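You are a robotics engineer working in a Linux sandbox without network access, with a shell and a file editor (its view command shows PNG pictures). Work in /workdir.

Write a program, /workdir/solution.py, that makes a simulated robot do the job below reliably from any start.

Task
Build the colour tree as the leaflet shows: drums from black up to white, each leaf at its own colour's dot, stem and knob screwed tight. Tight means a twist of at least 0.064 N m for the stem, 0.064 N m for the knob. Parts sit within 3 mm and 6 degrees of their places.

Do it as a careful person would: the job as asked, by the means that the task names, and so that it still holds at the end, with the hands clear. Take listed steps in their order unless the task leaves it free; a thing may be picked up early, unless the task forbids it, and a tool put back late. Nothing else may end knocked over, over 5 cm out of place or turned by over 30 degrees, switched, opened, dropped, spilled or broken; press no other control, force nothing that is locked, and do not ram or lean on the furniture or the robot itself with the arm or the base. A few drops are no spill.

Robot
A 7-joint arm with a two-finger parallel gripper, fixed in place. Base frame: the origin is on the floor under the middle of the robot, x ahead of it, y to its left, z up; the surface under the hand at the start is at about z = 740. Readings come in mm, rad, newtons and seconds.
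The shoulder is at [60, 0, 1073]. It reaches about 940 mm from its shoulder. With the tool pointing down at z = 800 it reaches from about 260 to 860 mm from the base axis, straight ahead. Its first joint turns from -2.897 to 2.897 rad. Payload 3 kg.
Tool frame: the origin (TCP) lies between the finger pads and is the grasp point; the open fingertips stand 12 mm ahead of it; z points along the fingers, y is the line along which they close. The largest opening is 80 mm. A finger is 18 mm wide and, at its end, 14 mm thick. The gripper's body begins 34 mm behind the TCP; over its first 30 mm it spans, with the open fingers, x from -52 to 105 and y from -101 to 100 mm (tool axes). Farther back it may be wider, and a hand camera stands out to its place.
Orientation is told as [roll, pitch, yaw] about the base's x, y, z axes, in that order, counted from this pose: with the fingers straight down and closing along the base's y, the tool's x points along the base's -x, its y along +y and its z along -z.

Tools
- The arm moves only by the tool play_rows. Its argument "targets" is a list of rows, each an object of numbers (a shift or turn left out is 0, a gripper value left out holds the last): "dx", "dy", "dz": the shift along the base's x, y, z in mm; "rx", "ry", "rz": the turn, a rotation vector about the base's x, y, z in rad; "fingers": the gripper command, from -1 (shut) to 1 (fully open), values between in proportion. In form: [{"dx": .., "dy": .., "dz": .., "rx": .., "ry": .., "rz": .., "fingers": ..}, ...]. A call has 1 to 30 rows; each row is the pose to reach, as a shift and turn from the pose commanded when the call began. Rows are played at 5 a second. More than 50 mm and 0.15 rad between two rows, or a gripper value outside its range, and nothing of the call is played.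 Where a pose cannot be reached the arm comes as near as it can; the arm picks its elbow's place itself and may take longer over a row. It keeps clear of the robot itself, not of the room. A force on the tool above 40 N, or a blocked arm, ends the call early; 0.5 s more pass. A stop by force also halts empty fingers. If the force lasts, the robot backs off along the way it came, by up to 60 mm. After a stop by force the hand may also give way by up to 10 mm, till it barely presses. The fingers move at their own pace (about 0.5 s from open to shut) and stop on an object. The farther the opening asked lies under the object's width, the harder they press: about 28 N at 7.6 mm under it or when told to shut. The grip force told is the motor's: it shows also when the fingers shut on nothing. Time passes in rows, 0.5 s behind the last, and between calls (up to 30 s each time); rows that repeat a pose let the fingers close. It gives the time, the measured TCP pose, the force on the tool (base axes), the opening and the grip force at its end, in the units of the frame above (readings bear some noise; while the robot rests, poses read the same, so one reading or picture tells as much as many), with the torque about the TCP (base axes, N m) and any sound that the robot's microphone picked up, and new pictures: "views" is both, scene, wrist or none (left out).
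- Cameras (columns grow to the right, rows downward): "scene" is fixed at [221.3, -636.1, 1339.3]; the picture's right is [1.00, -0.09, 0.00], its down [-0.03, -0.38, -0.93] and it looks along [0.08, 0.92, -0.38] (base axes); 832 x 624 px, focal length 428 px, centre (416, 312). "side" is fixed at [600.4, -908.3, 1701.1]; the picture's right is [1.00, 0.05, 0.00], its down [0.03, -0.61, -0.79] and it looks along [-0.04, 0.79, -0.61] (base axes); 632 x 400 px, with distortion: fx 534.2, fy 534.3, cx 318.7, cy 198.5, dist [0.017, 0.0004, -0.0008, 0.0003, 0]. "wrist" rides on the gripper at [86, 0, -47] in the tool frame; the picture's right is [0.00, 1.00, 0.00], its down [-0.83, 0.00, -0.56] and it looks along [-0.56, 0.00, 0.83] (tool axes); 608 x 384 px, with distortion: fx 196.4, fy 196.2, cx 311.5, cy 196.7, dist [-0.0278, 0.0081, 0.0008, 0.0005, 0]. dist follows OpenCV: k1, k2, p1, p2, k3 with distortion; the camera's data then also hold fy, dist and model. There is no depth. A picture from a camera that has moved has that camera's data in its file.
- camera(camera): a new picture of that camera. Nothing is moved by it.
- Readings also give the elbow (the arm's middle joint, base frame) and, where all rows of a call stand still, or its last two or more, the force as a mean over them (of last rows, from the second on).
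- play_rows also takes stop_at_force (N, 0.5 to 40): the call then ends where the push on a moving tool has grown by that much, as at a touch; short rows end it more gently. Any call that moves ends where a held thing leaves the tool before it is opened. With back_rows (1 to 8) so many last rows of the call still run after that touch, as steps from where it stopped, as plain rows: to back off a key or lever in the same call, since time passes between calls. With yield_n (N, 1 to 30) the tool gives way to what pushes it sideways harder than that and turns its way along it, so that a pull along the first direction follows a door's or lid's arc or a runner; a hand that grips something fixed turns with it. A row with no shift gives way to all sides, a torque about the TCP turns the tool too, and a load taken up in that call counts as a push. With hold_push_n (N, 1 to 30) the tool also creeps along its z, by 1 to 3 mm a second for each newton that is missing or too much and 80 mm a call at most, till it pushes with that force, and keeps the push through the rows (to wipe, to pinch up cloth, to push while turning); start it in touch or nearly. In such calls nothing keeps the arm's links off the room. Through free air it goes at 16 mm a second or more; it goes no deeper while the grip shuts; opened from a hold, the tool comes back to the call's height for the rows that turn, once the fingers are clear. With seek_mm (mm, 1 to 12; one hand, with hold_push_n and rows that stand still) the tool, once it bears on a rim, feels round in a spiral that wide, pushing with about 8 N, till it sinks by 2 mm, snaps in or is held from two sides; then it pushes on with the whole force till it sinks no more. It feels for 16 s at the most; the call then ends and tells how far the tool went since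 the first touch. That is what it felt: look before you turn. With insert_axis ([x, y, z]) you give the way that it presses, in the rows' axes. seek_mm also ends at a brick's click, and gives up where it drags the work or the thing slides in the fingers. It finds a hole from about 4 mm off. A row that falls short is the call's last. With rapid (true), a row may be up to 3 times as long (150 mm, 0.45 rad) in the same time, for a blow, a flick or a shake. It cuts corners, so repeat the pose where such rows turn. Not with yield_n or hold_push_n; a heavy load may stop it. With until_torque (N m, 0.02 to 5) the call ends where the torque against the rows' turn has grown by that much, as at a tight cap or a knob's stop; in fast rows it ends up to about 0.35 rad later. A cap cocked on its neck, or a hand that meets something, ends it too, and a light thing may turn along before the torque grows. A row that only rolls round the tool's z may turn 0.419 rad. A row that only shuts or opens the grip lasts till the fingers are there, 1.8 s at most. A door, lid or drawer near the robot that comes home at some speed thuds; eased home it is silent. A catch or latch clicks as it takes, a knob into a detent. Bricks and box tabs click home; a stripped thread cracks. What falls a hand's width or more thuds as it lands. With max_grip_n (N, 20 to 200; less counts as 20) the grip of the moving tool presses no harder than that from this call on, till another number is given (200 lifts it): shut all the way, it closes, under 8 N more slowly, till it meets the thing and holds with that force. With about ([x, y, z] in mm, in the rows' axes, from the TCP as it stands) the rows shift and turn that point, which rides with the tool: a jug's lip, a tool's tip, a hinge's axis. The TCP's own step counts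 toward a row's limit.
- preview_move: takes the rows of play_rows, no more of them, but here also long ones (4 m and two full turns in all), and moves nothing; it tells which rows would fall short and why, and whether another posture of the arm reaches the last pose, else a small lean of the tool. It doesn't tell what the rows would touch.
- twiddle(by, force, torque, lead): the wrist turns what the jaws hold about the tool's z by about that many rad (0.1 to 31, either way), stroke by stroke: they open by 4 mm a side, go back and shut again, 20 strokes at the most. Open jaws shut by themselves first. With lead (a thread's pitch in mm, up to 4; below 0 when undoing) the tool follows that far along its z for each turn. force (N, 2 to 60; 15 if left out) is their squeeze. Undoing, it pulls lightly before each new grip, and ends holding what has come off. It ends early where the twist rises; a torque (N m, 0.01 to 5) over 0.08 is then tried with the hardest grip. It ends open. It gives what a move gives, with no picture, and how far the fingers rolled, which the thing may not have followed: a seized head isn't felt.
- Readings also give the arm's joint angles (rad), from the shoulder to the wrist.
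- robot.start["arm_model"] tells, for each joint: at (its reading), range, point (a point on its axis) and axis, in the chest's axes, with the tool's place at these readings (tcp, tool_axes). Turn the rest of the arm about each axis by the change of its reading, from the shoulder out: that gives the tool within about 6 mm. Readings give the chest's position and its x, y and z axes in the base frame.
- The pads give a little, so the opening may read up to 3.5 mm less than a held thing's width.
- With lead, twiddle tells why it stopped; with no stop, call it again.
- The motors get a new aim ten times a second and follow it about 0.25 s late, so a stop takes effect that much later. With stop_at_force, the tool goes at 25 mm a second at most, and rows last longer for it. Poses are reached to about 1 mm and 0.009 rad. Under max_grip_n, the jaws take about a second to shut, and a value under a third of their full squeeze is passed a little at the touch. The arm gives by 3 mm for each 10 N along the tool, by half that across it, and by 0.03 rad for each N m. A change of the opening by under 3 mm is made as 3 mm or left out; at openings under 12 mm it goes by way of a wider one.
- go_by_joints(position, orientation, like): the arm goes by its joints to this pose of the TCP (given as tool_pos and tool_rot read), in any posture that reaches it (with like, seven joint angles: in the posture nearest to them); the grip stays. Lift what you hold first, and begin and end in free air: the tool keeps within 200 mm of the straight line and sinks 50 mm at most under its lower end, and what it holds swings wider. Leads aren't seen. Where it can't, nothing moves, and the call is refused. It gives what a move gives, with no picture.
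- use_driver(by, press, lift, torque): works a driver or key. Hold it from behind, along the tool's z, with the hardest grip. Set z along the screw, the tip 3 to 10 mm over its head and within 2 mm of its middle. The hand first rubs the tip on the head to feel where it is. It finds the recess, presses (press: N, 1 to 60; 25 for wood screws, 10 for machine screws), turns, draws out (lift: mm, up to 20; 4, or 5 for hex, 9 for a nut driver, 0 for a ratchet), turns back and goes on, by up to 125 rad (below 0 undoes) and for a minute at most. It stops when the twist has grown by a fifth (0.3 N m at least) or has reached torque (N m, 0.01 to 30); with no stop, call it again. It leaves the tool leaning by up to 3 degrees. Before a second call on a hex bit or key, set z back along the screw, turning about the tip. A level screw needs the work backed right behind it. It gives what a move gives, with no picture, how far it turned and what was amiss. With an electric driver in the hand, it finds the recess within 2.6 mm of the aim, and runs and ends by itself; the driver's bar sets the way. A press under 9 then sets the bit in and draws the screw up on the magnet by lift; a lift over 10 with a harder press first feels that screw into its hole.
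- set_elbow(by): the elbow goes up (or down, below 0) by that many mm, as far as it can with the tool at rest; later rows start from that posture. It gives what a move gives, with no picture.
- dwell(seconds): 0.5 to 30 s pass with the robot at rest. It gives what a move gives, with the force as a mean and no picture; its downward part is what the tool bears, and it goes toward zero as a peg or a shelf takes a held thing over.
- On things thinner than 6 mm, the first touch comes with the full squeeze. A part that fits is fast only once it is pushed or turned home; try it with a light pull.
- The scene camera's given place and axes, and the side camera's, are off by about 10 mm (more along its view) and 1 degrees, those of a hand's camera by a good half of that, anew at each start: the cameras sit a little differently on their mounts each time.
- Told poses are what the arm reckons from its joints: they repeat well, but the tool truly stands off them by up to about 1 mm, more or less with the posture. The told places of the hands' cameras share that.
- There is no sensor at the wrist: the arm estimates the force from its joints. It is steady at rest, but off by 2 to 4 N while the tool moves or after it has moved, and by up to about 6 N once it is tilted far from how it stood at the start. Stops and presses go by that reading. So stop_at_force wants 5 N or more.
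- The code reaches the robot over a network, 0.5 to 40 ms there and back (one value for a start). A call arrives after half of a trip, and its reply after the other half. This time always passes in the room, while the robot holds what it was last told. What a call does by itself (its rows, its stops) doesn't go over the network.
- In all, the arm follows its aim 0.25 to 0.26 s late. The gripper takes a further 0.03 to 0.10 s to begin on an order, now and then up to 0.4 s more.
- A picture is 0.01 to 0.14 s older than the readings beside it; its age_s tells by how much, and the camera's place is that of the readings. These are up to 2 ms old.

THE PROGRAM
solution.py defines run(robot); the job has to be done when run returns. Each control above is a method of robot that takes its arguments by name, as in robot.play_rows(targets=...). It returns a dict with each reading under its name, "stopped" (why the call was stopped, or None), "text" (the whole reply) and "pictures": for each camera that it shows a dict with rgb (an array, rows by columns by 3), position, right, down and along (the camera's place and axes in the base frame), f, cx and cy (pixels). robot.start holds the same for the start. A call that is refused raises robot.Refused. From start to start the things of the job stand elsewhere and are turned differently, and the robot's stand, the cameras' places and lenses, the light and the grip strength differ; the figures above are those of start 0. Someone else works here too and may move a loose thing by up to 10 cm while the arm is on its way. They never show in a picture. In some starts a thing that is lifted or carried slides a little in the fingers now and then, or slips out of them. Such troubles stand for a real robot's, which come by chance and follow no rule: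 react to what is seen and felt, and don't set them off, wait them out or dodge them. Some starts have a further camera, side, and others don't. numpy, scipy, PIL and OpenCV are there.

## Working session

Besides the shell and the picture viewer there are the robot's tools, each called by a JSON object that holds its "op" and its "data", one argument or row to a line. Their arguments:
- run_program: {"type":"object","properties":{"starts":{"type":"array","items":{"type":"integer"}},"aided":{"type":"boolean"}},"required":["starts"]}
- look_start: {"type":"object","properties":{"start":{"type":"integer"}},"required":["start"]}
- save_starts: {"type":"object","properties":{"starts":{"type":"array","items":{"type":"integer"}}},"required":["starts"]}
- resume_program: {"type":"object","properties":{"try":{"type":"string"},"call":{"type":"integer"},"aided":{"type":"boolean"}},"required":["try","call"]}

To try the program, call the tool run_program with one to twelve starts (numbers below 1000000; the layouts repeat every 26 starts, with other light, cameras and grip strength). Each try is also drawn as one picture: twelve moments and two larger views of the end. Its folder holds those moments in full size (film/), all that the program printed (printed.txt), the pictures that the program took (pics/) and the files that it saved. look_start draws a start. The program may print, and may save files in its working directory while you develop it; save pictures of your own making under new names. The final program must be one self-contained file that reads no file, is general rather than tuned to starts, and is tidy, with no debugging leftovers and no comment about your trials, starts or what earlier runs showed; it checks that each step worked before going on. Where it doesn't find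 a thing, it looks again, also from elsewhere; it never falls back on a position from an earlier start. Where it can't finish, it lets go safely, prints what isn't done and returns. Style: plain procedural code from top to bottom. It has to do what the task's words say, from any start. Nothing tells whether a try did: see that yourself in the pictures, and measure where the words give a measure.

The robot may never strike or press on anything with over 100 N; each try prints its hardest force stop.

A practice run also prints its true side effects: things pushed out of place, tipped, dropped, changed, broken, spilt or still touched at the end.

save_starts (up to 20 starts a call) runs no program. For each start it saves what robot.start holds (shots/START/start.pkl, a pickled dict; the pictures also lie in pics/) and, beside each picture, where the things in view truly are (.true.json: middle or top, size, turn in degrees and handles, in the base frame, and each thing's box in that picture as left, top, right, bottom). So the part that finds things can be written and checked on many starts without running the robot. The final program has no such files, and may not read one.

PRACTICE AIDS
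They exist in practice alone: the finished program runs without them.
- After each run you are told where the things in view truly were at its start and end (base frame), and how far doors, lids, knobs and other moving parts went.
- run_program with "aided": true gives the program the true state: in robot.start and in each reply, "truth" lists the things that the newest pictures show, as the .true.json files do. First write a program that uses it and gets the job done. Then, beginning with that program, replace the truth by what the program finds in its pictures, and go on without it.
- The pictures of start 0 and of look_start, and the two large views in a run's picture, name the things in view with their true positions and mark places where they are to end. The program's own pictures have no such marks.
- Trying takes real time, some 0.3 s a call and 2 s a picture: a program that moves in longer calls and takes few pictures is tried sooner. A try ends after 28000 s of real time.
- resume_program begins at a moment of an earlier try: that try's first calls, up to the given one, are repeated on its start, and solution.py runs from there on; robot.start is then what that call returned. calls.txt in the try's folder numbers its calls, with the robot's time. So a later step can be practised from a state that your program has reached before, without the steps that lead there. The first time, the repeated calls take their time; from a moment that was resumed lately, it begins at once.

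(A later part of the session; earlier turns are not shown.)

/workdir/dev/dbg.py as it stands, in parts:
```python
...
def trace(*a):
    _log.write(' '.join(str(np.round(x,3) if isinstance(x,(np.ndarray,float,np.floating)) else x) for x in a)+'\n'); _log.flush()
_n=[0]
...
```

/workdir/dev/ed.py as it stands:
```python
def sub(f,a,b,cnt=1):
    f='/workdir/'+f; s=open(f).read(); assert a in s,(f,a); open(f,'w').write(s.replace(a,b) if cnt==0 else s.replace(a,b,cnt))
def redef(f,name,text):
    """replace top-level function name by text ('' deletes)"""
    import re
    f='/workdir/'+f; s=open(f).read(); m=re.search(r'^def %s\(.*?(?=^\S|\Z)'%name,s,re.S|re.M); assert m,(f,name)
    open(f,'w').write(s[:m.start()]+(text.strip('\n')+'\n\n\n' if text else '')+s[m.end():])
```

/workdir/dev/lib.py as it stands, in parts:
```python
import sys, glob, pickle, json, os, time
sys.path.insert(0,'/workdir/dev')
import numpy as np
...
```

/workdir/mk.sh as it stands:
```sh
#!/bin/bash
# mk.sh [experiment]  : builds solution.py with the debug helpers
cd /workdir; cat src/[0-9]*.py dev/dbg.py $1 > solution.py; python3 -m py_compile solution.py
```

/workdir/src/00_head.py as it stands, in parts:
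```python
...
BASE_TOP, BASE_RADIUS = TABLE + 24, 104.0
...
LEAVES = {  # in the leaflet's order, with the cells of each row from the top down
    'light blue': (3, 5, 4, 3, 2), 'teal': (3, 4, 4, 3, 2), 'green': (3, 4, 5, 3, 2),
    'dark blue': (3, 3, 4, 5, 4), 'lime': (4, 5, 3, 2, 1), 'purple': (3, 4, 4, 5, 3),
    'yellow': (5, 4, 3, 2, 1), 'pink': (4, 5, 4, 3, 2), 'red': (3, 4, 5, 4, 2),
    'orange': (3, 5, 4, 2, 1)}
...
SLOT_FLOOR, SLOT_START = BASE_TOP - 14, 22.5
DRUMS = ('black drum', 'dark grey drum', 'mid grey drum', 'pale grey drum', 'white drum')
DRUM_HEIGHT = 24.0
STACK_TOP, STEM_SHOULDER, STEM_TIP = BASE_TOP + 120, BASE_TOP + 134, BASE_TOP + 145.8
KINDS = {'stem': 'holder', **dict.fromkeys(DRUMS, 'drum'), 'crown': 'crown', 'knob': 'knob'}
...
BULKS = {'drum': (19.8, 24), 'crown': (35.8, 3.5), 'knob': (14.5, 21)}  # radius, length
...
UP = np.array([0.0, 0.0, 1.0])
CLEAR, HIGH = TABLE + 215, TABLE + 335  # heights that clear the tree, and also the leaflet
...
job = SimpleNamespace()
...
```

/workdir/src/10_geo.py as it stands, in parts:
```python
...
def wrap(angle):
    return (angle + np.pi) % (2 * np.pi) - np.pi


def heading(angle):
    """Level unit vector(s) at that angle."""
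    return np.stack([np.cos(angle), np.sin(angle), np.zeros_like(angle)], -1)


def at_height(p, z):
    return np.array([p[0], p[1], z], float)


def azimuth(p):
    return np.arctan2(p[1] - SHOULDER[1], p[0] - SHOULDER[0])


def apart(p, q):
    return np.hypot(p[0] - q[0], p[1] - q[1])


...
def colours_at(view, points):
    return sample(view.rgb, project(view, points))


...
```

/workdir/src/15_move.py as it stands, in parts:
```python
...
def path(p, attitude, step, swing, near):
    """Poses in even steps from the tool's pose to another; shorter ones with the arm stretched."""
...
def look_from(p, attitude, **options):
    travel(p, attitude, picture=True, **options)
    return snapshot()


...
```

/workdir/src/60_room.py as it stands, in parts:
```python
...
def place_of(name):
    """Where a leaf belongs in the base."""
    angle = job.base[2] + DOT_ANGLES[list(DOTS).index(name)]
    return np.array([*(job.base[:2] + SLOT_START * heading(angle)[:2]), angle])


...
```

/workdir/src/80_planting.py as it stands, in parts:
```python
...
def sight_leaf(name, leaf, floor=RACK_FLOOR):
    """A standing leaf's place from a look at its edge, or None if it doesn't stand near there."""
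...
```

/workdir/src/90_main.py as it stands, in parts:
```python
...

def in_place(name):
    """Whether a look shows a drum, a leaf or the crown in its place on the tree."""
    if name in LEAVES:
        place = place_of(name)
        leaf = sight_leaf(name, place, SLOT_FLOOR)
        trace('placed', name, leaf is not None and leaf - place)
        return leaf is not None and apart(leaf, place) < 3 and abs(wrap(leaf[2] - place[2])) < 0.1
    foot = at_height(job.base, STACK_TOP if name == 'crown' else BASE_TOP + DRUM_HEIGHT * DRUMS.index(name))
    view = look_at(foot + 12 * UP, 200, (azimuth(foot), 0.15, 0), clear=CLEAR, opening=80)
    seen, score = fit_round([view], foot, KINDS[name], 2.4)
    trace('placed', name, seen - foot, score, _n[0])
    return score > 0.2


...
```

View /workdir/v/a.png

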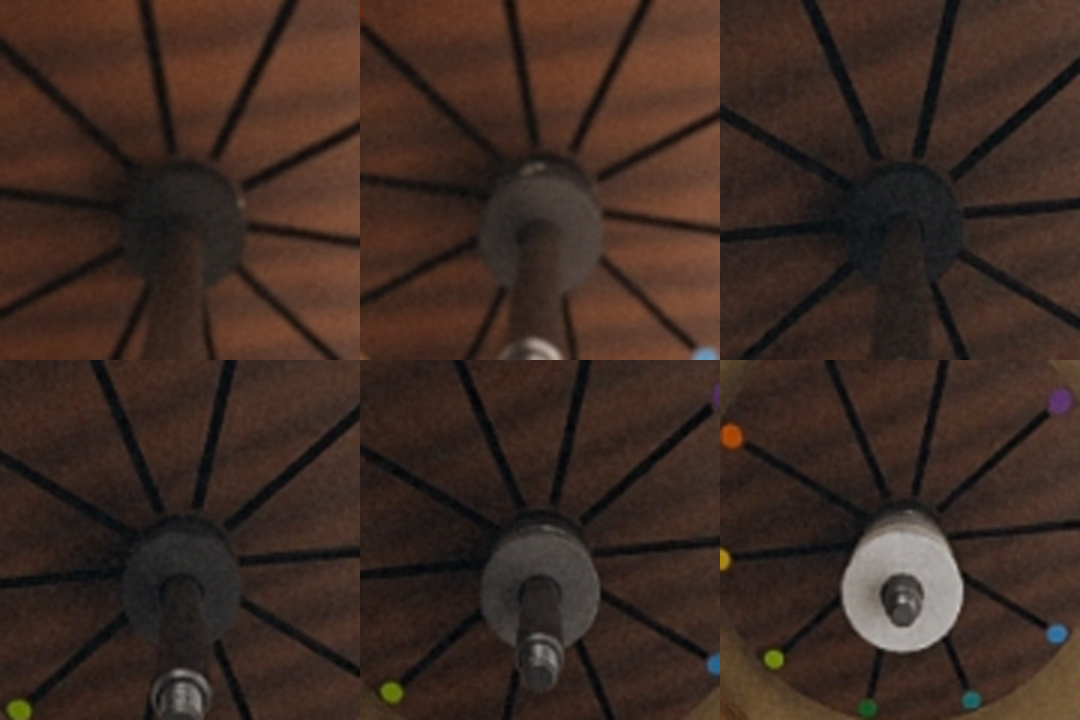

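```bash
cd /workdir; cat > /tmp/e.py <<'EOF'
import sys; sys.path.insert(0,'/workdir/dev')
from ed import *
redef('src/90_main.py','in_place','''def rim_step(view, top, radius):
    """How much the colour changes across the far side of a level ring round the stem."""
    ways = heading(np.arctan2(*(top - view.place)[1::-1]) + np.r_[-1.2:-0.45:0.1, 0.5:1.25:0.1])
    inside, outside = (np.log(colours_at(view, top + (radius + out) * ways) + 12) for out in (-3, 3))
    return np.median(np.linalg.norm(inside - outside, axis=1))


def in_place(name):
    """Whether a look shows a drum, a leaf or the crown in its place on the tree."""
    if name in LEAVES:
        place = place_of(name)
        leaf = sight_leaf(name, place, SLOT_FLOOR)
        trace('placed', name, leaf is not None and leaf - place)
        return leaf is not None and apart(leaf, place) < 3 and abs(wrap(leaf[2] - place[2])) < 0.1
    radius, length = BULKS[KINDS[name]]
    top = at_height(job.base, length + (STACK_TOP if name == 'crown' else BASE_TOP + DRUM_HEIGHT * DRUMS.index(name)))
    for yaw in azimuth(top) + np.array([0.9, -0.7]):
        view = look_from(at_height(top - 70 * heading(yaw), CLEAR + 10), (yaw, 0, 0), clear=CLEAR, opening=80)
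        trace('placed', name, np.array([rim_step(view, top + up * UP, radius) for up in (-24, 0, 24)]), _n[0])
    return True
''')
EOF
python3 /tmp/e.py; ./mk.sh ""
```

```text
(no output)
```

{"op": "run_program", "data": {
  "starts": [78,79,80,81,82,83,84,85,86,87,88,89],
  "aided": true
}}

```text
start 78: the program ran to its end; ended at 1426 s after 665 calls; force stops 0; side effects: none; picture: runs/039_start78/film.png
truly, at the start (base frame, mm): red colour leaf middle [773.0, 121.0, 813.0], turned -143.0 degrees; orange colour leaf middle [426.0, 558.0, 813.0], turned -152.0 degrees; yellow colour leaf middle [819.0, 60.0, 813.0], turned -143.0 degrees; lime colour leaf middle [480.0, 458.0, 813.0], turned -152.0 degrees; green colour leaf middle [408.0, 592.0, 813.0], turned -152.0 degrees; teal colour leaf middle [803.0, 95.0, 813.0], turned -143.0 degrees; light blue colour leaf middle [462.0, 491.0, 813.0], turned -152.0 degrees; dark blue colour leaf middle [842.0, 30.0, 813.0], turned -143.0 degrees; purple colour leaf middle [750.0, 151.0, 813.0], turned -143.0 degrees; pink colour leaf middle [444.0, 525.0, 813.0], turned -152.0 degrees; black drum middle [708.0, 22.0, 752.0], turned 30.0 degrees; dark grey drum middle [358.0, 266.0, 752.0], turned 98.0 degrees; mid grey drum middle [198.0, 544.0, 752.0], turned 73.0 degrees; pale grey drum middle [604.0, 108.0, 752.0], turned -38.0 degrees; white drum middle [214.0, 369.0, 752.0], turned -86.0 degrees; crown disc middle [930.0, -105.0, 747.0], turned 153.0 degrees
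truly, at the end (base frame, mm): red colour leaf middle [509.0, 232.0, 817.0], turned -136.0 degrees; orange colour leaf middle [543.0, 211.0, 817.0], turned -100.0 degrees; yellow colour leaf middle [583.0, 216.0, 817.0], turned -64.0 degrees; lime colour leaf middle [615.0, 244.0, 817.0], turned -28.0 degrees; green colour leaf middle [621.0, 284.0, 817.0], turned 8.0 degrees; teal colour leaf middle [596.0, 316.0, 817.0], turned 44.0 degrees; light blue colour leaf middle [568.0, 338.0, 817.0], turned 80.0 degrees; dark blue colour leaf middle [529.0, 332.0, 817.0], turned 116.0 degrees; purple colour leaf middle [500.0, 305.0, 817.0], turned 152.0 degrees; pink colour leaf middle [493.0, 265.0, 817.0], turned -172.0 degrees; black drum middle [557.0, 274.0, 776.0], turned 50.0 degrees; dark grey drum middle [558.0, 274.0, 800.0], turned 86.0 degrees; mid grey drum middle [558.0, 275.0, 824.0], turned 25.0 degrees; pale grey drum middle [557.0, 274.0, 848.0], turned -20.0 degrees; white drum middle [557.0, 274.0, 871.0], turned 88.0 degrees; crown disc middle [558.0, 275.0, 890.0], turned 24.0 degrees
The colour tree is built.

start 79: the program ran to its end; ended at 1235 s after 582 calls; force stops 0; side effects: none; picture: runs/039_start79/film.png
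truly, at the start (base frame, mm): red colour leaf middle [751.0, 128.0, 813.0], turned -120.0 degrees; orange colour leaf middle [463.0, 595.0, 813.0], turned -137.0 degrees; yellow colour leaf middle [816.0, 90.0, 813.0], turned -120.0 degrees; lime colour leaf middle [541.0, 512.0, 813.0], turned -137.0 degrees; green colour leaf middle [437.0, 623.0, 813.0], turned -137.0 degrees; teal colour leaf middle [788.0, 116.0, 813.0], turned -120.0 degrees; light blue colour leaf middle [515.0, 539.0, 813.0], turned -137.0 degrees; dark blue colour leaf middle [849.0, 70.0, 813.0], turned -120.0 degrees; purple colour leaf middle [718.0, 147.0, 813.0], turned -120.0 degrees; pink colour leaf middle [489.0, 567.0, 813.0], turned -137.0 degrees; black drum middle [670.0, 61.0, 752.0], turned -51.0 degrees; dark grey drum middle [416.0, 413.0, 752.0], turned -11.0 degrees; mid grey drum middle [295.0, 448.0, 752.0], turned 116.0 degrees; pale grey drum middle [589.0, 16.0, 752.0], turned 132.0 degrees; white drum middle [308.0, 307.0, 752.0], turned -84.0 degrees; crown disc middle [500.0, 154.0, 747.0], turned 136.0 degrees
truly, at the end (base frame, mm): red colour leaf middle [547.0, 261.0, 817.0], turned -132.0 degrees; orange colour leaf middle [583.0, 246.0, 817.0], turned -96.0 degrees; yellow colour leaf middle [619.0, 253.0, 817.0], turned -60.0 degrees; lime colour leaf middle [649.0, 284.0, 817.0], turned -24.0 degrees; green colour leaf middle [652.0, 327.0, 817.0], turned 12.0 degrees; teal colour leaf middle [626.0, 355.0, 817.0], turned 48.0 degrees; light blue colour leaf middle [597.0, 375.0, 817.0], turned 84.0 degrees; dark blue colour leaf middle [561.0, 368.0, 817.0], turned 120.0 degrees; purple colour leaf middle [529.0, 335.0, 817.0], turned 156.0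 degrees; pink colour leaf middle [526.0, 298.0, 817.0], turned -168.0 degrees; black drum middle [590.0, 311.0, 776.0], turned -24.0 degrees; dark grey drum middle [589.0, 311.0, 800.0], turned 3.0 degrees; mid grey drum middle [590.0, 311.0, 824.0], turned 85.0 degrees; pale grey drum middle [590.0, 311.0, 848.0], turned 161.0 degrees; white drum middle [590.0, 311.0, 871.0], turned -104.0 degrees; crown disc middle [590.0, 311.0, 890.0], turned 147.0 degrees
The colour tree is built.

start 80: the program ran to its end; ended at 1114 s after 507 calls; force stops 0; side effects: none; picture: runs/039_start80/film.png
truly, at the start (base frame, mm): red colour leaf middle [716.0, 222.0, 813.0], turned -150.0 degrees; orange colour leaf middle [262.0, 461.0, 813.0], turned -133.0 degrees; yellow colour leaf middle [754.0, 156.0, 813.0], turned -150.0 degrees; lime colour leaf middle [346.0, 383.0, 813.0], turned -133.0 degrees; green colour leaf middle [234.0, 487.0, 813.0], turned -133.0 degrees; teal colour leaf middle [742.0, 193.0, 813.0], turned -150.0 degrees; light blue colour leaf middle [318.0, 409.0, 813.0], turned -133.0 degrees; dark blue colour leaf middle [773.0, 123.0, 813.0], turned -150.0 degrees; purple colour leaf middle [697.0, 254.0, 813.0], turned -150.0 degrees; pink colour leaf middle [290.0, 435.0, 813.0], turned -133.0 degrees; black drum middle [511.0, 37.0, 752.0], turned -38.0 degrees; dark grey drum middle [321.0, 177.0, 752.0], turned 140.0 degrees; mid grey drum middle [117.0, 377.0, 752.0], turned -70.0 degrees; pale grey drum middle [631.0, 122.0, 752.0], turned -35.0 degrees; white drum middle [236.0, 348.0, 752.0], turned -178.0 degrees; crown disc middle [798.0, -126.0, 747.0], turned 60.0 degrees
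truly, at the end (base frame, mm): red colour leaf middle [440.0, 229.0, 817.0], turned -132.0 degrees; orange colour leaf middle [477.0, 213.0, 817.0], turned -96.0 degrees; yellow colour leaf middle [513.0, 220.0, 817.0], turned -60.0 degrees; lime colour leaf middle [541.0, 248.0, 817.0], turned -24.0 degrees; green colour leaf middle [547.0, 290.0, 817.0], turned 12.0 degrees; teal colour leaf middle [522.0, 319.0, 817.0], turned 48.0 degrees; light blue colour leaf middle [491.0, 342.0, 817.0], turned 84.0 degrees; dark blue colour leaf middle [452.0, 334.0, 817.0], turned 120.0 degrees; purple colour leaf middle [425.0, 304.0, 817.0], turned 156.0 degrees; pink colour leaf middle [419.0, 267.0, 817.0], turned -168.0 degrees; black drum middle [484.0, 277.0, 776.0], turned -6.0 degrees; dark grey drum middle [484.0, 277.0, 800.0], turned 138.0 degrees; mid grey drum middle [484.0, 278.0, 824.0], turned -120.0 degrees; pale grey drum middle [484.0, 277.0, 848.0], turned -14.0 degrees; white drum middle [484.0, 277.0, 871.0], turned 174.0 degrees; crown disc middle [484.0, 277.0, 890.0], turned 102.0 degrees
The colour tree is built.

start 81: the program ran to its end; ended at 1121 s after 526 calls; force stops 0; side effects: none; picture: runs/039_start81/film.png
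truly, at the start (base frame, mm): red colour leaf middle [738.0, 218.0, 813.0], turned -168.0 degrees; orange colour leaf middle [325.0, 528.0, 813.0], turned -145.0 degrees; yellow colour leaf middle [754.0, 143.0, 813.0], turned -168.0 degrees; lime colour leaf middle [390.0, 434.0, 813.0], turned -145.0 degrees; green colour leaf middle [303.0, 559.0, 813.0], turned -145.0 degrees; teal colour leaf middle [754.0, 182.0, 813.0], turned -168.0 degrees; light blue colour leaf middle [368.0, 465.0, 813.0], turned -145.0 degrees; dark blue colour leaf middle [761.0, 106.0, 813.0], turned -168.0 degrees; purple colour leaf middle [731.0, 255.0, 813.0], turned -168.0 degrees; pink colour leaf middle [347.0, 496.0, 813.0], turned -145.0 degrees; black drum middle [680.0, 56.0, 752.0], turned 91.0 degrees; dark grey drum middle [360.0, 264.0, 752.0], turned -29.0 degrees; mid grey drum middle [132.0, 454.0, 752.0], turned 118.0 degrees; pale grey drum middle [549.0, 35.0, 752.0], turned -178.0 degrees; white drum middle [296.0, 375.0, 752.0], turned -100.0 degrees; crown disc middle [782.0, -124.0, 747.0], turned 23.0 degrees
truly, at the end (base frame, mm): red colour leaf middle [472.0, 267.0, 817.0], turned -137.0 degrees; orange colour leaf middle [507.0, 248.0, 817.0], turned -101.0 degrees; yellow colour leaf middle [550.0, 254.0, 817.0], turned -65.0 degrees; lime colour leaf middle [577.0, 279.0, 817.0], turned -29.0 degrees; green colour leaf middle [585.0, 316.0, 817.0], turned 7.0 degrees; teal colour leaf middle [564.0, 348.0, 817.0], turned 43.0 degrees; light blue colour leaf middle [530.0, 376.0, 817.0], turned 79.0 degrees; dark blue colour leaf middle [495.0, 371.0, 817.0], turned 115.0 degrees; purple colour leaf middle [463.0, 344.0, 817.0], turned 151.0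 degrees; pink colour leaf middle [455.0, 307.0, 817.0], turned -173.0 degrees; black drum middle [520.0, 311.0, 776.0], turned 134.0 degrees; dark grey drum middle [520.0, 311.0, 800.0], turned -36.0 degrees; mid grey drum middle [520.0, 312.0, 824.0], turned 71.0 degrees; pale grey drum middle [520.0, 312.0, 848.0], turned -148.0 degrees; white drum middle [520.0, 312.0, 871.0], turned -117.0 degrees; crown disc middle [520.0, 311.0, 890.0], turned 67.0 degrees
The colour tree is built.

start 82: the program ran to its end; ended at 1089 s after 505 calls; force stops 0; side effects: none; picture: runs/039_start82/film.png
truly, at the start (base frame, mm): red colour leaf middle [703.0, 142.0, 813.0], turned -118.0 degrees; orange colour leaf middle [355.0, 472.0, 813.0], turned -141.0 degrees; yellow colour leaf middle [770.0, 107.0, 813.0], turned -117.0 degrees; lime colour leaf middle [427.0, 384.0, 813.0], turned -141.0 degrees; green colour leaf middle [331.0, 502.0, 813.0], turned -141.0 degrees; teal colour leaf middle [741.0, 132.0, 813.0], turned -118.0 degrees; light blue colour leaf middle [403.0, 413.0, 813.0], turned -141.0 degrees; dark blue colour leaf middle [804.0, 89.0, 813.0], turned -118.0 degrees; purple colour leaf middle [669.0, 159.0, 813.0], turned -118.0 degrees; pink colour leaf middle [379.0, 443.0, 813.0], turned -141.0 degrees; black drum middle [550.0, -26.0, 752.0], turned -173.0 degrees; dark grey drum middle [290.0, 326.0, 752.0], turned -131.0 degrees; mid grey drum middle [225.0, 350.0, 752.0], turned -33.0 degrees; pale grey drum middle [474.0, 28.0, 752.0], turned -138.0 degrees; white drum middle [317.0, 178.0, 752.0], turned 76.0 degrees; crown disc middle [681.0, -156.0, 747.0], turned -158.0 degrees
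truly, at the end (base frame, mm): red colour leaf middle [476.0, 193.0, 817.0], turned -134.0 degrees; orange colour leaf middle [510.0, 175.0, 817.0], turned -98.0 degrees; yellow colour leaf middle [555.0, 184.0, 817.0], turned -62.0 degrees; lime colour leaf middle [579.0, 209.0, 817.0], turned -26.0 degrees; green colour leaf middle [585.0, 251.0, 817.0], turned 10.0 degrees; teal colour leaf middle [560.0, 281.0, 817.0], turned 46.0 degrees; light blue colour leaf middle [530.0, 305.0, 817.0], turned 82.0 degrees; dark blue colour leaf middle [491.0, 298.0, 817.0], turned 118.0 degrees; purple colour leaf middle [462.0, 268.0, 817.0], turned 154.0 degrees; pink colour leaf middle [457.0, 228.0, 817.0], turned -170.0 degrees; black drum middle [521.0, 240.0, 776.0], turned -142.0 degrees; dark grey drum middle [521.0, 240.0, 800.0], turned -122.0 degrees; mid grey drum middle [521.0, 240.0, 824.0], turned -70.0 degrees; pale grey drum middle [521.0, 239.0, 848.0], turned -114.0 degrees; white drum middle [521.0, 240.0, 871.0], turned 69.0 degrees; crown disc middle [521.0, 240.0, 890.0], turned -117.0 degrees
The colour tree is built.

start 83: the program ran to its end; ended at 1205 s after 554 calls; force stops 0; side effects: none; picture: runs/039_start83/film.png
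truly, at the start (base frame, mm): red colour leaf middle [731.0, 231.0, 813.0], turned -162.0 degrees; orange colour leaf middle [407.0, 591.0, 813.0], turned -160.0 degrees; yellow colour leaf middle [754.0, 159.0, 813.0], turned -162.0 degrees; lime colour leaf middle [447.0, 484.0, 813.0], turned -160.0 degrees; green colour leaf middle [394.0, 626.0, 813.0], turned -160.0 degrees; teal colour leaf middle [750.0, 197.0, 813.0], turned -162.0 degrees; light blue colour leaf middle [434.0, 520.0, 813.0], turned -160.0 degrees; dark blue colour leaf middle [765.0, 122.0, 813.0], turned -162.0 degrees; purple colour leaf middle [719.0, 267.0, 813.0], turned -162.0 degrees; pink colour leaf middle [421.0, 555.0, 813.0], turned -160.0 degrees; black drum middle [626.0, 60.0, 752.0], turned 68.0 degrees; dark grey drum middle [394.0, 257.0, 752.0], turned -56.0 degrees; mid grey drum middle [185.0, 457.0, 752.0], turned -148.0 degrees; pale grey drum middle [489.0, 159.0, 752.0], turned -176.0 degrees; white drum middle [316.0, 384.0, 752.0], turned -127.0 degrees; crown disc middle [705.0, -39.0, 747.0], turned 4.0 degrees
truly, at the end (base frame, mm): red colour leaf middle [510.0, 298.0, 817.0], turned -135.0 degrees; orange colour leaf middle [546.0, 281.0, 817.0], turned -99.0 degrees; yellow colour leaf middle [585.0, 287.0, 817.0], turned -63.0 degrees; lime colour leaf middle [612.0, 313.0, 817.0], turned -27.0 degrees; green colour leaf middle [619.0, 358.0, 817.0], turned 9.0 degrees; teal colour leaf middle [595.0, 385.0, 817.0], turned 45.0 degrees; light blue colour leaf middle [562.0, 409.0, 817.0], turned 81.0 degrees; dark blue colour leaf middle [523.0, 401.0, 817.0], turned 117.0 degrees; purple colour leaf middle [497.0, 374.0, 817.0], turned 153.0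 degrees; pink colour leaf middle [491.0, 337.0, 817.0], turned -171.0 degrees; black drum middle [555.0, 345.0, 776.0], turned 99.0 degrees; dark grey drum middle [555.0, 344.0, 800.0], turned -58.0 degrees; mid grey drum middle [556.0, 344.0, 824.0], turned 172.0 degrees; pale grey drum middle [556.0, 345.0, 848.0], turned -161.0 degrees; white drum middle [555.0, 344.0, 871.0], turned -148.0 degrees; crown disc middle [555.0, 345.0, 890.0], turned 42.0 degrees
The colour tree is built.

start 84: the program ran to its end; ended at 1114 s after 534 calls; force stops 0; side effects: tree leaf3 is still touched; picture: runs/039_start84/film.png
truly, at the start (base frame, mm): red colour leaf middle [750.0, 237.0, 813.0], turned -123.0 degrees; orange colour leaf middle [406.0, 584.0, 813.0], turned -141.0 degrees; yellow colour leaf middle [814.0, 196.0, 813.0], turned -123.0 degrees; lime colour leaf middle [477.0, 495.0, 813.0], turned -141.0 degrees; green colour leaf middle [382.0, 613.0, 813.0], turned -141.0 degrees; teal colour leaf middle [787.0, 223.0, 813.0], turned -123.0 degrees; light blue colour leaf middle [454.0, 524.0, 813.0], turned -141.0 degrees; dark blue colour leaf middle [846.0, 175.0, 813.0], turned -123.0 degrees; purple colour leaf middle [718.0, 258.0, 813.0], turned -123.0 degrees; pink colour leaf middle [430.0, 554.0, 813.0], turned -141.0 degrees; black drum middle [624.0, 142.0, 752.0], turned 66.0 degrees; dark grey drum middle [255.0, 422.0, 752.0], turned 113.0 degrees; mid grey drum middle [163.0, 502.0, 752.0], turned -40.0 degrees; pale grey drum middle [471.0, 196.0, 752.0], turned -37.0 degrees; white drum middle [283.0, 493.0, 752.0], turned 105.0 degrees; crown disc middle [727.0, 95.0, 747.0], turned 176.0 degrees
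truly, at the end (base frame, mm): red colour leaf middle [737.0, 242.0, 813.0], turned -134.0 degrees; orange colour leaf middle [406.0, 584.0, 813.0], turned -141.0 degrees; yellow colour leaf middle [793.0, 190.0, 813.0], turned -134.0 degrees; lime colour leaf middle [117.0, -126.0, 105.0], turned -115.0 degrees; green colour leaf middle [618.0, 364.0, 817.0], turned 12.0 degrees; teal colour leaf middle [593.0, 391.0, 817.0], turned 48.0 degrees; light blue colour leaf middle [561.0, 415.0, 817.0], turned 84.0 degrees; dark blue colour leaf middle [522.0, 406.0, 817.0], turned 120.0 degrees; purple colour leaf middle [708.0, 265.0, 813.0], turned -134.0 degrees; pink colour leaf middle [430.0, 554.0, 813.0], turned -141.0 degrees; black drum middle [554.0, 350.0, 776.0], turned 87.0 degrees; dark grey drum middle [554.0, 350.0, 800.0], turned 85.0 degrees; mid grey drum middle [554.0, 351.0, 824.0], turned -85.0 degrees; pale grey drum middle [554.0, 351.0, 848.0], turned -27.0 degrees; white drum middle [554.0, 350.0, 872.0], turned 75.0 degrees; crown disc middle [727.0, 95.0, 747.0], turned 176.0 degrees
Stopped: the lime leaf lies where the hand cannot get at it.
Not done: lime, purple, yellow, pink, red, orange, crown, knob

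start 85: the program ran to its end; ended at 763 s after 336 calls; force stops 0; side effects: none; picture: runs/039_start85/film.png
truly, at the start (base frame, mm): red colour leaf middle [786.0, 225.0, 813.0], turned -138.0 degrees; orange colour leaf middle [438.0, 682.0, 813.0], turned -148.0 degrees; yellow colour leaf middle [836.0, 168.0, 813.0], turned -138.0 degrees; lime colour leaf middle [498.0, 585.0, 813.0], turned -148.0 degrees; green colour leaf middle [418.0, 714.0, 813.0], turned -148.0 degrees; teal colour leaf middle [817.0, 202.0, 813.0], turned -138.0 degrees; light blue colour leaf middle [478.0, 618.0, 813.0], turned -148.0 degrees; dark blue colour leaf middle [862.0, 140.0, 813.0], turned -138.0 degrees; purple colour leaf middle [761.0, 254.0, 813.0], turned -138.0 degrees; pink colour leaf middle [458.0, 650.0, 813.0], turned -148.0 degrees; black drum middle [644.0, 101.0, 752.0], turned 104.0 degrees; dark grey drum middle [407.0, 312.0, 752.0], turned -163.0 degrees; mid grey drum middle [214.0, 617.0, 752.0], turned -115.0 degrees; pale grey drum middle [689.0, 195.0, 752.0], turned 3.0 degrees; white drum middle [388.0, 515.0, 752.0], turned -13.0 degrees; crown disc middle [760.0, 70.0, 747.0], turned -162.0 degrees
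truly, at the end (base frame, mm): red colour leaf middle [786.0, 225.0, 813.0], turned -138.0 degrees; orange colour leaf middle [438.0, 682.0, 813.0], turned -148.0 degrees; yellow colour leaf middle [836.0, 168.0, 813.0], turned -138.0 degrees; lime colour leaf middle [498.0, 585.0, 813.0], turned -148.0 degrees; green colour leaf middle [418.0, 714.0, 813.0], turned -148.0 degrees; teal colour leaf middle [626.0, 423.0, 817.0], turned 48.0 degrees; light blue colour leaf middle [593.0, 446.0, 817.0], turned 84.0 degrees; dark blue colour leaf middle [862.0, 140.0, 813.0], turned -138.0 degrees; purple colour leaf middle [761.0, 254.0, 813.0], turned -138.0 degrees; pink colour leaf middle [458.0, 650.0, 813.0], turned -148.0 degrees; black drum middle [588.0, 381.0, 776.0], turned 138.0 degrees; dark grey drum middle [588.0, 381.0, 800.0], turned -169.0 degrees; mid grey drum middle [588.0, 381.0, 824.0], turned -156.0 degrees; pale grey drum middle [588.0, 381.0, 848.0], turned 52.0 degrees; white drum middle [589.0, 381.0, 872.0], turned -35.0 degrees; crown disc middle [760.0, 70.0, 747.0], turned -162.0 degrees
Stopped: the green leaf was not found.
Not done: green, dark blue, lime, purple, yellow, pink, red, orange, crown, knob

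start 86: the program ran to its end; ended at 1237 s after 577 calls; force stops 0; side effects: none; picture: runs/039_start86/film.png
truly, at the start (base frame, mm): red colour leaf middle [830.0, 170.0, 813.0], turned -150.0 degrees; orange colour leaf middle [482.0, 554.0, 813.0], turned -132.0 degrees; yellow colour leaf middle [868.0, 105.0, 813.0], turned -150.0 degrees; lime colour leaf middle [567.0, 477.0, 813.0], turned -132.0 degrees; green colour leaf middle [454.0, 579.0, 813.0], turned -132.0 degrees; teal colour leaf middle [857.0, 142.0, 813.0], turned -150.0 degrees; light blue colour leaf middle [539.0, 503.0, 813.0], turned -132.0 degrees; dark blue colour leaf middle [887.0, 72.0, 813.0], turned -150.0 degrees; purple colour leaf middle [811.0, 203.0, 813.0], turned -150.0 degrees; pink colour leaf middle [511.0, 528.0, 813.0], turned -132.0 degrees; black drum middle [731.0, 68.0, 752.0], turned 55.0 degrees; dark grey drum middle [440.0, 300.0, 752.0], turned 58.0 degrees; mid grey drum middle [480.0, 371.0, 752.0], turned 108.0 degrees; pale grey drum middle [604.0, 133.0, 752.0], turned 170.0 degrees; white drum middle [380.0, 465.0, 752.0], turned -73.0 degrees; crown disc middle [801.0, -60.0, 747.0], turned -159.0 degrees
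truly, at the end (base frame, mm): red colour leaf middle [617.0, 263.0, 817.0], turned -131.0 degrees; orange colour leaf middle [651.0, 248.0, 817.0], turned -95.0 degrees; yellow colour leaf middle [693.0, 256.0, 817.0], turned -59.0 degrees; lime colour leaf middle [720.0, 286.0, 817.0], turned -23.0 degrees; green colour leaf middle [722.0, 330.0, 817.0], turned 13.0 degrees; teal colour leaf middle [697.0, 355.0, 817.0], turned 49.0 degrees; light blue colour leaf middle [666.0, 377.0, 817.0], turned 85.0 degrees; dark blue colour leaf middle [626.0, 368.0, 817.0], turned 121.0 degrees; purple colour leaf middle [600.0, 338.0, 817.0], turned 157.0 degrees; pink colour leaf middle [596.0, 297.0, 817.0], turned -167.0 degrees; black drum middle [660.0, 312.0, 776.0], turned 76.0 degrees; dark grey drum middle [660.0, 312.0, 800.0], turned 48.0 degrees; mid grey drum middle [660.0, 312.0, 824.0], turned 94.0 degrees; pale grey drum middle [660.0, 312.0, 848.0], turned -177.0 degrees; white drum middle [659.0, 312.0, 871.0], turned -101.0 degrees; crown disc middle [660.0, 312.0, 890.0], turned -129.0 degrees
The colour tree is built.

start 87: the program ran to its end; ended at 1226 s after 575 calls; force stops 0; side effects: none; picture: runs/039_start87/film.png
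truly, at the start (base frame, mm): red colour leaf middle [796.0, 224.0, 813.0], turned -114.0 degrees; orange colour leaf middle [474.0, 605.0, 813.0], turned -106.0 degrees; yellow colour leaf middle [866.0, 193.0, 813.0], turned -114.0 degrees; lime colour leaf middle [583.0, 573.0, 813.0], turned -106.0 degrees; green colour leaf middle [437.0, 616.0, 813.0], turned -106.0 degrees; teal colour leaf middle [834.0, 216.0, 813.0], turned -114.0 degrees; light blue colour leaf middle [547.0, 584.0, 813.0], turned -106.0 degrees; dark blue colour leaf middle [900.0, 177.0, 813.0], turned -114.0 degrees; purple colour leaf middle [762.0, 240.0, 813.0], turned -114.0 degrees; pink colour leaf middle [510.0, 594.0, 813.0], turned -106.0 degrees; black drum middle [638.0, 112.0, 752.0], turned -136.0 degrees; dark grey drum middle [463.0, 455.0, 752.0], turned -98.0 degrees; mid grey drum middle [349.0, 442.0, 752.0], turned -98.0 degrees; pale grey drum middle [535.0, 141.0, 752.0], turned -173.0 degrees; white drum middle [426.0, 331.0, 752.0], turned -80.0 degrees; crown disc middle [726.0, 13.0, 747.0], turned -20.0 degrees
truly, at the end (base frame, mm): red colour leaf middle [580.0, 302.0, 817.0], turned -135.0 degrees; orange colour leaf middle [618.0, 282.0, 817.0], turned -99.0 degrees; yellow colour leaf middle [660.0, 290.0, 817.0], turned -63.0 degrees; lime colour leaf middle [688.0, 320.0, 817.0], turned -27.0 degrees; green colour leaf middle [692.0, 355.0, 817.0], turned 9.0 degrees; teal colour leaf middle [668.0, 386.0, 817.0], turned 45.0 degrees; light blue colour leaf middle [638.0, 410.0, 817.0], turned 81.0 degrees; dark blue colour leaf middle [598.0, 404.0, 817.0], turned 117.0 degrees; purple colour leaf middle [570.0, 376.0, 817.0], turned 153.0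 degrees; pink colour leaf middle [564.0, 336.0, 817.0], turned -171.0 degrees; black drum middle [628.0, 346.0, 776.0], turned -117.0 degrees; dark grey drum middle [628.0, 346.0, 800.0], turned -117.0 degrees; mid grey drum middle [628.0, 346.0, 824.0], turned -124.0 degrees; pale grey drum middle [628.0, 346.0, 848.0], turned -159.0 degrees; white drum middle [628.0, 346.0, 871.0], turned -91.0 degrees; crown disc middle [628.0, 346.0, 890.0], turned 11.0 degrees
The colour tree is built.

start 88: the program ran to its end; ended at 1185 s after 565 calls; force stops 0; side effects: none; picture: runs/039_start88/film.png
truly, at the start (base frame, mm): red colour leaf middle [670.0, 143.0, 813.0], turned -152.0 degrees; orange colour leaf middle [326.0, 532.0, 813.0], turned -149.0 degrees; yellow colour leaf middle [706.0, 76.0, 813.0], turned -152.0 degrees; lime colour leaf middle [386.0, 435.0, 813.0], turned -149.0 degrees; green colour leaf middle [307.0, 565.0, 813.0], turned -149.0 degrees; teal colour leaf middle [695.0, 113.0, 813.0], turned -152.0 degrees; light blue colour leaf middle [366.0, 468.0, 813.0], turned -149.0 degrees; dark blue colour leaf middle [724.0, 42.0, 813.0], turned -152.0 degrees; purple colour leaf middle [652.0, 176.0, 813.0], turned -152.0 degrees; pink colour leaf middle [346.0, 500.0, 813.0], turned -149.0 degrees; black drum middle [531.0, -28.0, 752.0], turned 43.0 degrees; dark grey drum middle [300.0, 234.0, 752.0], turned -101.0 degrees; mid grey drum middle [237.0, 397.0, 752.0], turned 48.0 degrees; pale grey drum middle [462.0, 16.0, 752.0], turned 70.0 degrees; white drum middle [320.0, 326.0, 752.0], turned -103.0 degrees; crown disc middle [859.0, 30.0, 747.0], turned -64.0 degrees
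truly, at the end (base frame, mm): red colour leaf middle [441.0, 228.0, 817.0], turned -136.0 degrees; orange colour leaf middle [477.0, 210.0, 817.0], turned -100.0 degrees; yellow colour leaf middle [519.0, 217.0, 817.0], turned -64.0 degrees; lime colour leaf middle [547.0, 246.0, 817.0], turned -28.0 degrees; green colour leaf middle [552.0, 286.0, 817.0], turned 8.0 degrees; teal colour leaf middle [528.0, 313.0, 817.0], turned 44.0 degrees; light blue colour leaf middle [499.0, 338.0, 817.0], turned 80.0 degrees; dark blue colour leaf middle [462.0, 334.0, 817.0], turned 116.0 degrees; purple colour leaf middle [431.0, 307.0, 817.0], turned 152.0 degrees; pink colour leaf middle [423.0, 267.0, 817.0], turned -172.0 degrees; black drum middle [488.0, 274.0, 776.0], turned 79.0 degrees; dark grey drum middle [488.0, 273.0, 800.0], turned -114.0 degrees; mid grey drum middle [488.0, 274.0, 824.0], turned 22.0 degrees; pale grey drum middle [487.0, 274.0, 848.0], turned 100.0 degrees; white drum middle [488.0, 273.0, 871.0], turned -122.0 degrees; crown disc middle [487.0, 274.0, 890.0], turned 32.0 degrees
The colour tree is built.

start 89: the program ran to its end; ended at 1073 s after 496 calls; force stops 0; side effects: none; picture: runs/039_start89/film.png
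truly, at the start (base frame, mm): red colour leaf middle [749.0, 168.0, 813.0], turned -147.0 degrees; orange colour leaf middle [382.0, 585.0, 813.0], turned -140.0 degrees; yellow colour leaf middle [790.0, 104.0, 813.0], turned -147.0 degrees; lime colour leaf middle [456.0, 498.0, 813.0], turned -140.0 degrees; green colour leaf middle [358.0, 613.0, 813.0], turned -140.0 degrees; teal colour leaf middle [777.0, 141.0, 813.0], turned -147.0 degrees; light blue colour leaf middle [432.0, 527.0, 813.0], turned -140.0 degrees; dark blue colour leaf middle [811.0, 72.0, 813.0], turned -147.0 degrees; purple colour leaf middle [728.0, 200.0, 813.0], turned -147.0 degrees; pink colour leaf middle [407.0, 556.0, 813.0], turned -140.0 degrees; black drum middle [588.0, -44.0, 752.0], turned 8.0 degrees; dark grey drum middle [364.0, 201.0, 752.0], turned -2.0 degrees; mid grey drum middle [143.0, 477.0, 752.0], turned -32.0 degrees; pale grey drum middle [483.0, 148.0, 752.0], turned 129.0 degrees; white drum middle [273.0, 419.0, 752.0], turned 86.0 degrees; crown disc middle [569.0, 88.0, 747.0], turned 37.0 degrees
truly, at the end (base frame, mm): red colour leaf middle [476.0, 263.0, 817.0], turned -136.0 degrees; orange colour leaf middle [509.0, 245.0, 817.0], turned -100.0 degrees; yellow colour leaf middle [551.0, 250.0, 817.0], turned -64.0 degrees; lime colour leaf middle [580.0, 278.0, 817.0], turned -28.0 degrees; green colour leaf middle [586.0, 318.0, 817.0], turned 8.0 degrees; teal colour leaf middle [562.0, 348.0, 817.0], turned 44.0 degrees; light blue colour leaf middle [536.0, 372.0, 817.0], turned 80.0 degrees; dark blue colour leaf middle [494.0, 367.0, 817.0], turned 116.0 degrees; purple colour leaf middle [465.0, 339.0, 817.0], turned 152.0 degrees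; pink colour leaf middle [457.0, 302.0, 817.0], turned -172.0 degrees; black drum middle [522.0, 309.0, 776.0], turned 46.0 degrees; dark grey drum middle [523.0, 308.0, 800.0], turned -2.0 degrees; mid grey drum middle [522.0, 308.0, 824.0], turned -77.0 degrees; pale grey drum middle [523.0, 308.0, 848.0], turned 144.0 degrees; white drum middle [522.0, 308.0, 871.0], turned 57.0 degrees; crown disc middle [523.0, 308.0, 890.0], turned 57.0 degrees
The colour tree is built.
```

```bash
cd /workdir && ls && ls runs | tail -20 && wc -l src/*.py && cat sm.sh lg.sh
```

```text
__pycache__
dev
lg.sh
lr.sh
mk.sh
pics
rr.sh
rs.py
runs
shots
sm.sh
solution.py
src
start0
v
037_start19
037_start21
038_start18
038_start20
038_start21
038_start22
038_start23
038_start24
039_start78
039_start79
039_start80
039_start81
039_start82
039_start83
039_start84
039_start85
039_start86
039_start87
039_start88
039_start89
   69 src/00_head.py
  137 src/10_geo.py
  192 src/15_move.py
  106 src/20_base.py
   38 src/30_survey.py
  175 src/40_round.py
  225 src/50_leaves.py
  103 src/60_room.py
  183 src/70_rounds.py
  122 src/75_strays.py
  218 src/80_planting.py
  358 src/85_fallen.py
   72 src/90_main.py
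 1998 total
#!/bin/bash
# sm.sh NNN : short summary of a batch
for r in runs/$1_*; do echo "$r: $(tail -n 3 $r/printed.txt | tr '\n' ' ' | cut -c1-200)"; python3 - $r <<'P'
import sys,re,numpy as np
L=open(sys.argv[1]+'/log.txt').read().split('\n'); out=[]; now=''; c={}
for l in L:
    if l.startswith('====='): now=l[6:].rsplit(' ',1)[0]; c={}
    for k,lim in (('felt',1),('probe',1),('stock',0),('plan',0),('short',0),('twiddle',3)):
        if l.startswith(k) and now:
            c[k]=c.get(k,0)+1
            if c[k]>lim: out.append(f'{now}:{k}')
    if l.startswith('slid') and abs(float(l.split()[-1]))>1.6: out.append(f'{now}:slid{float(l.split()[-1]):.1f}')
    if 'left the tool' in l: out.append(f'{now}:LOST@'+re.findall(r'\[([^\]]*)\]',l)[0])
from itertools import groupby
print('   ',', '.join(k+(f'x{n}' if (n:=len(list(g)))>1 else '') for k,g in groupby(out)))
P
done
#!/bin/bash
# lg.sh RUN PART [all] : the log of one part
if [ -z "$3" ]; then F="^play\|^view\|^lengthwise\|^candidate\|^stock\|^attitude\|^elbow"; else F="^lengthwise\|^candidate\|^stock"; fi
awk -v p="===== $2" 'index($0,"=====")==1{on=(index($0,p)==1)} on' runs/$1/log.txt | grep -v "$F" | cut -c1-210
```

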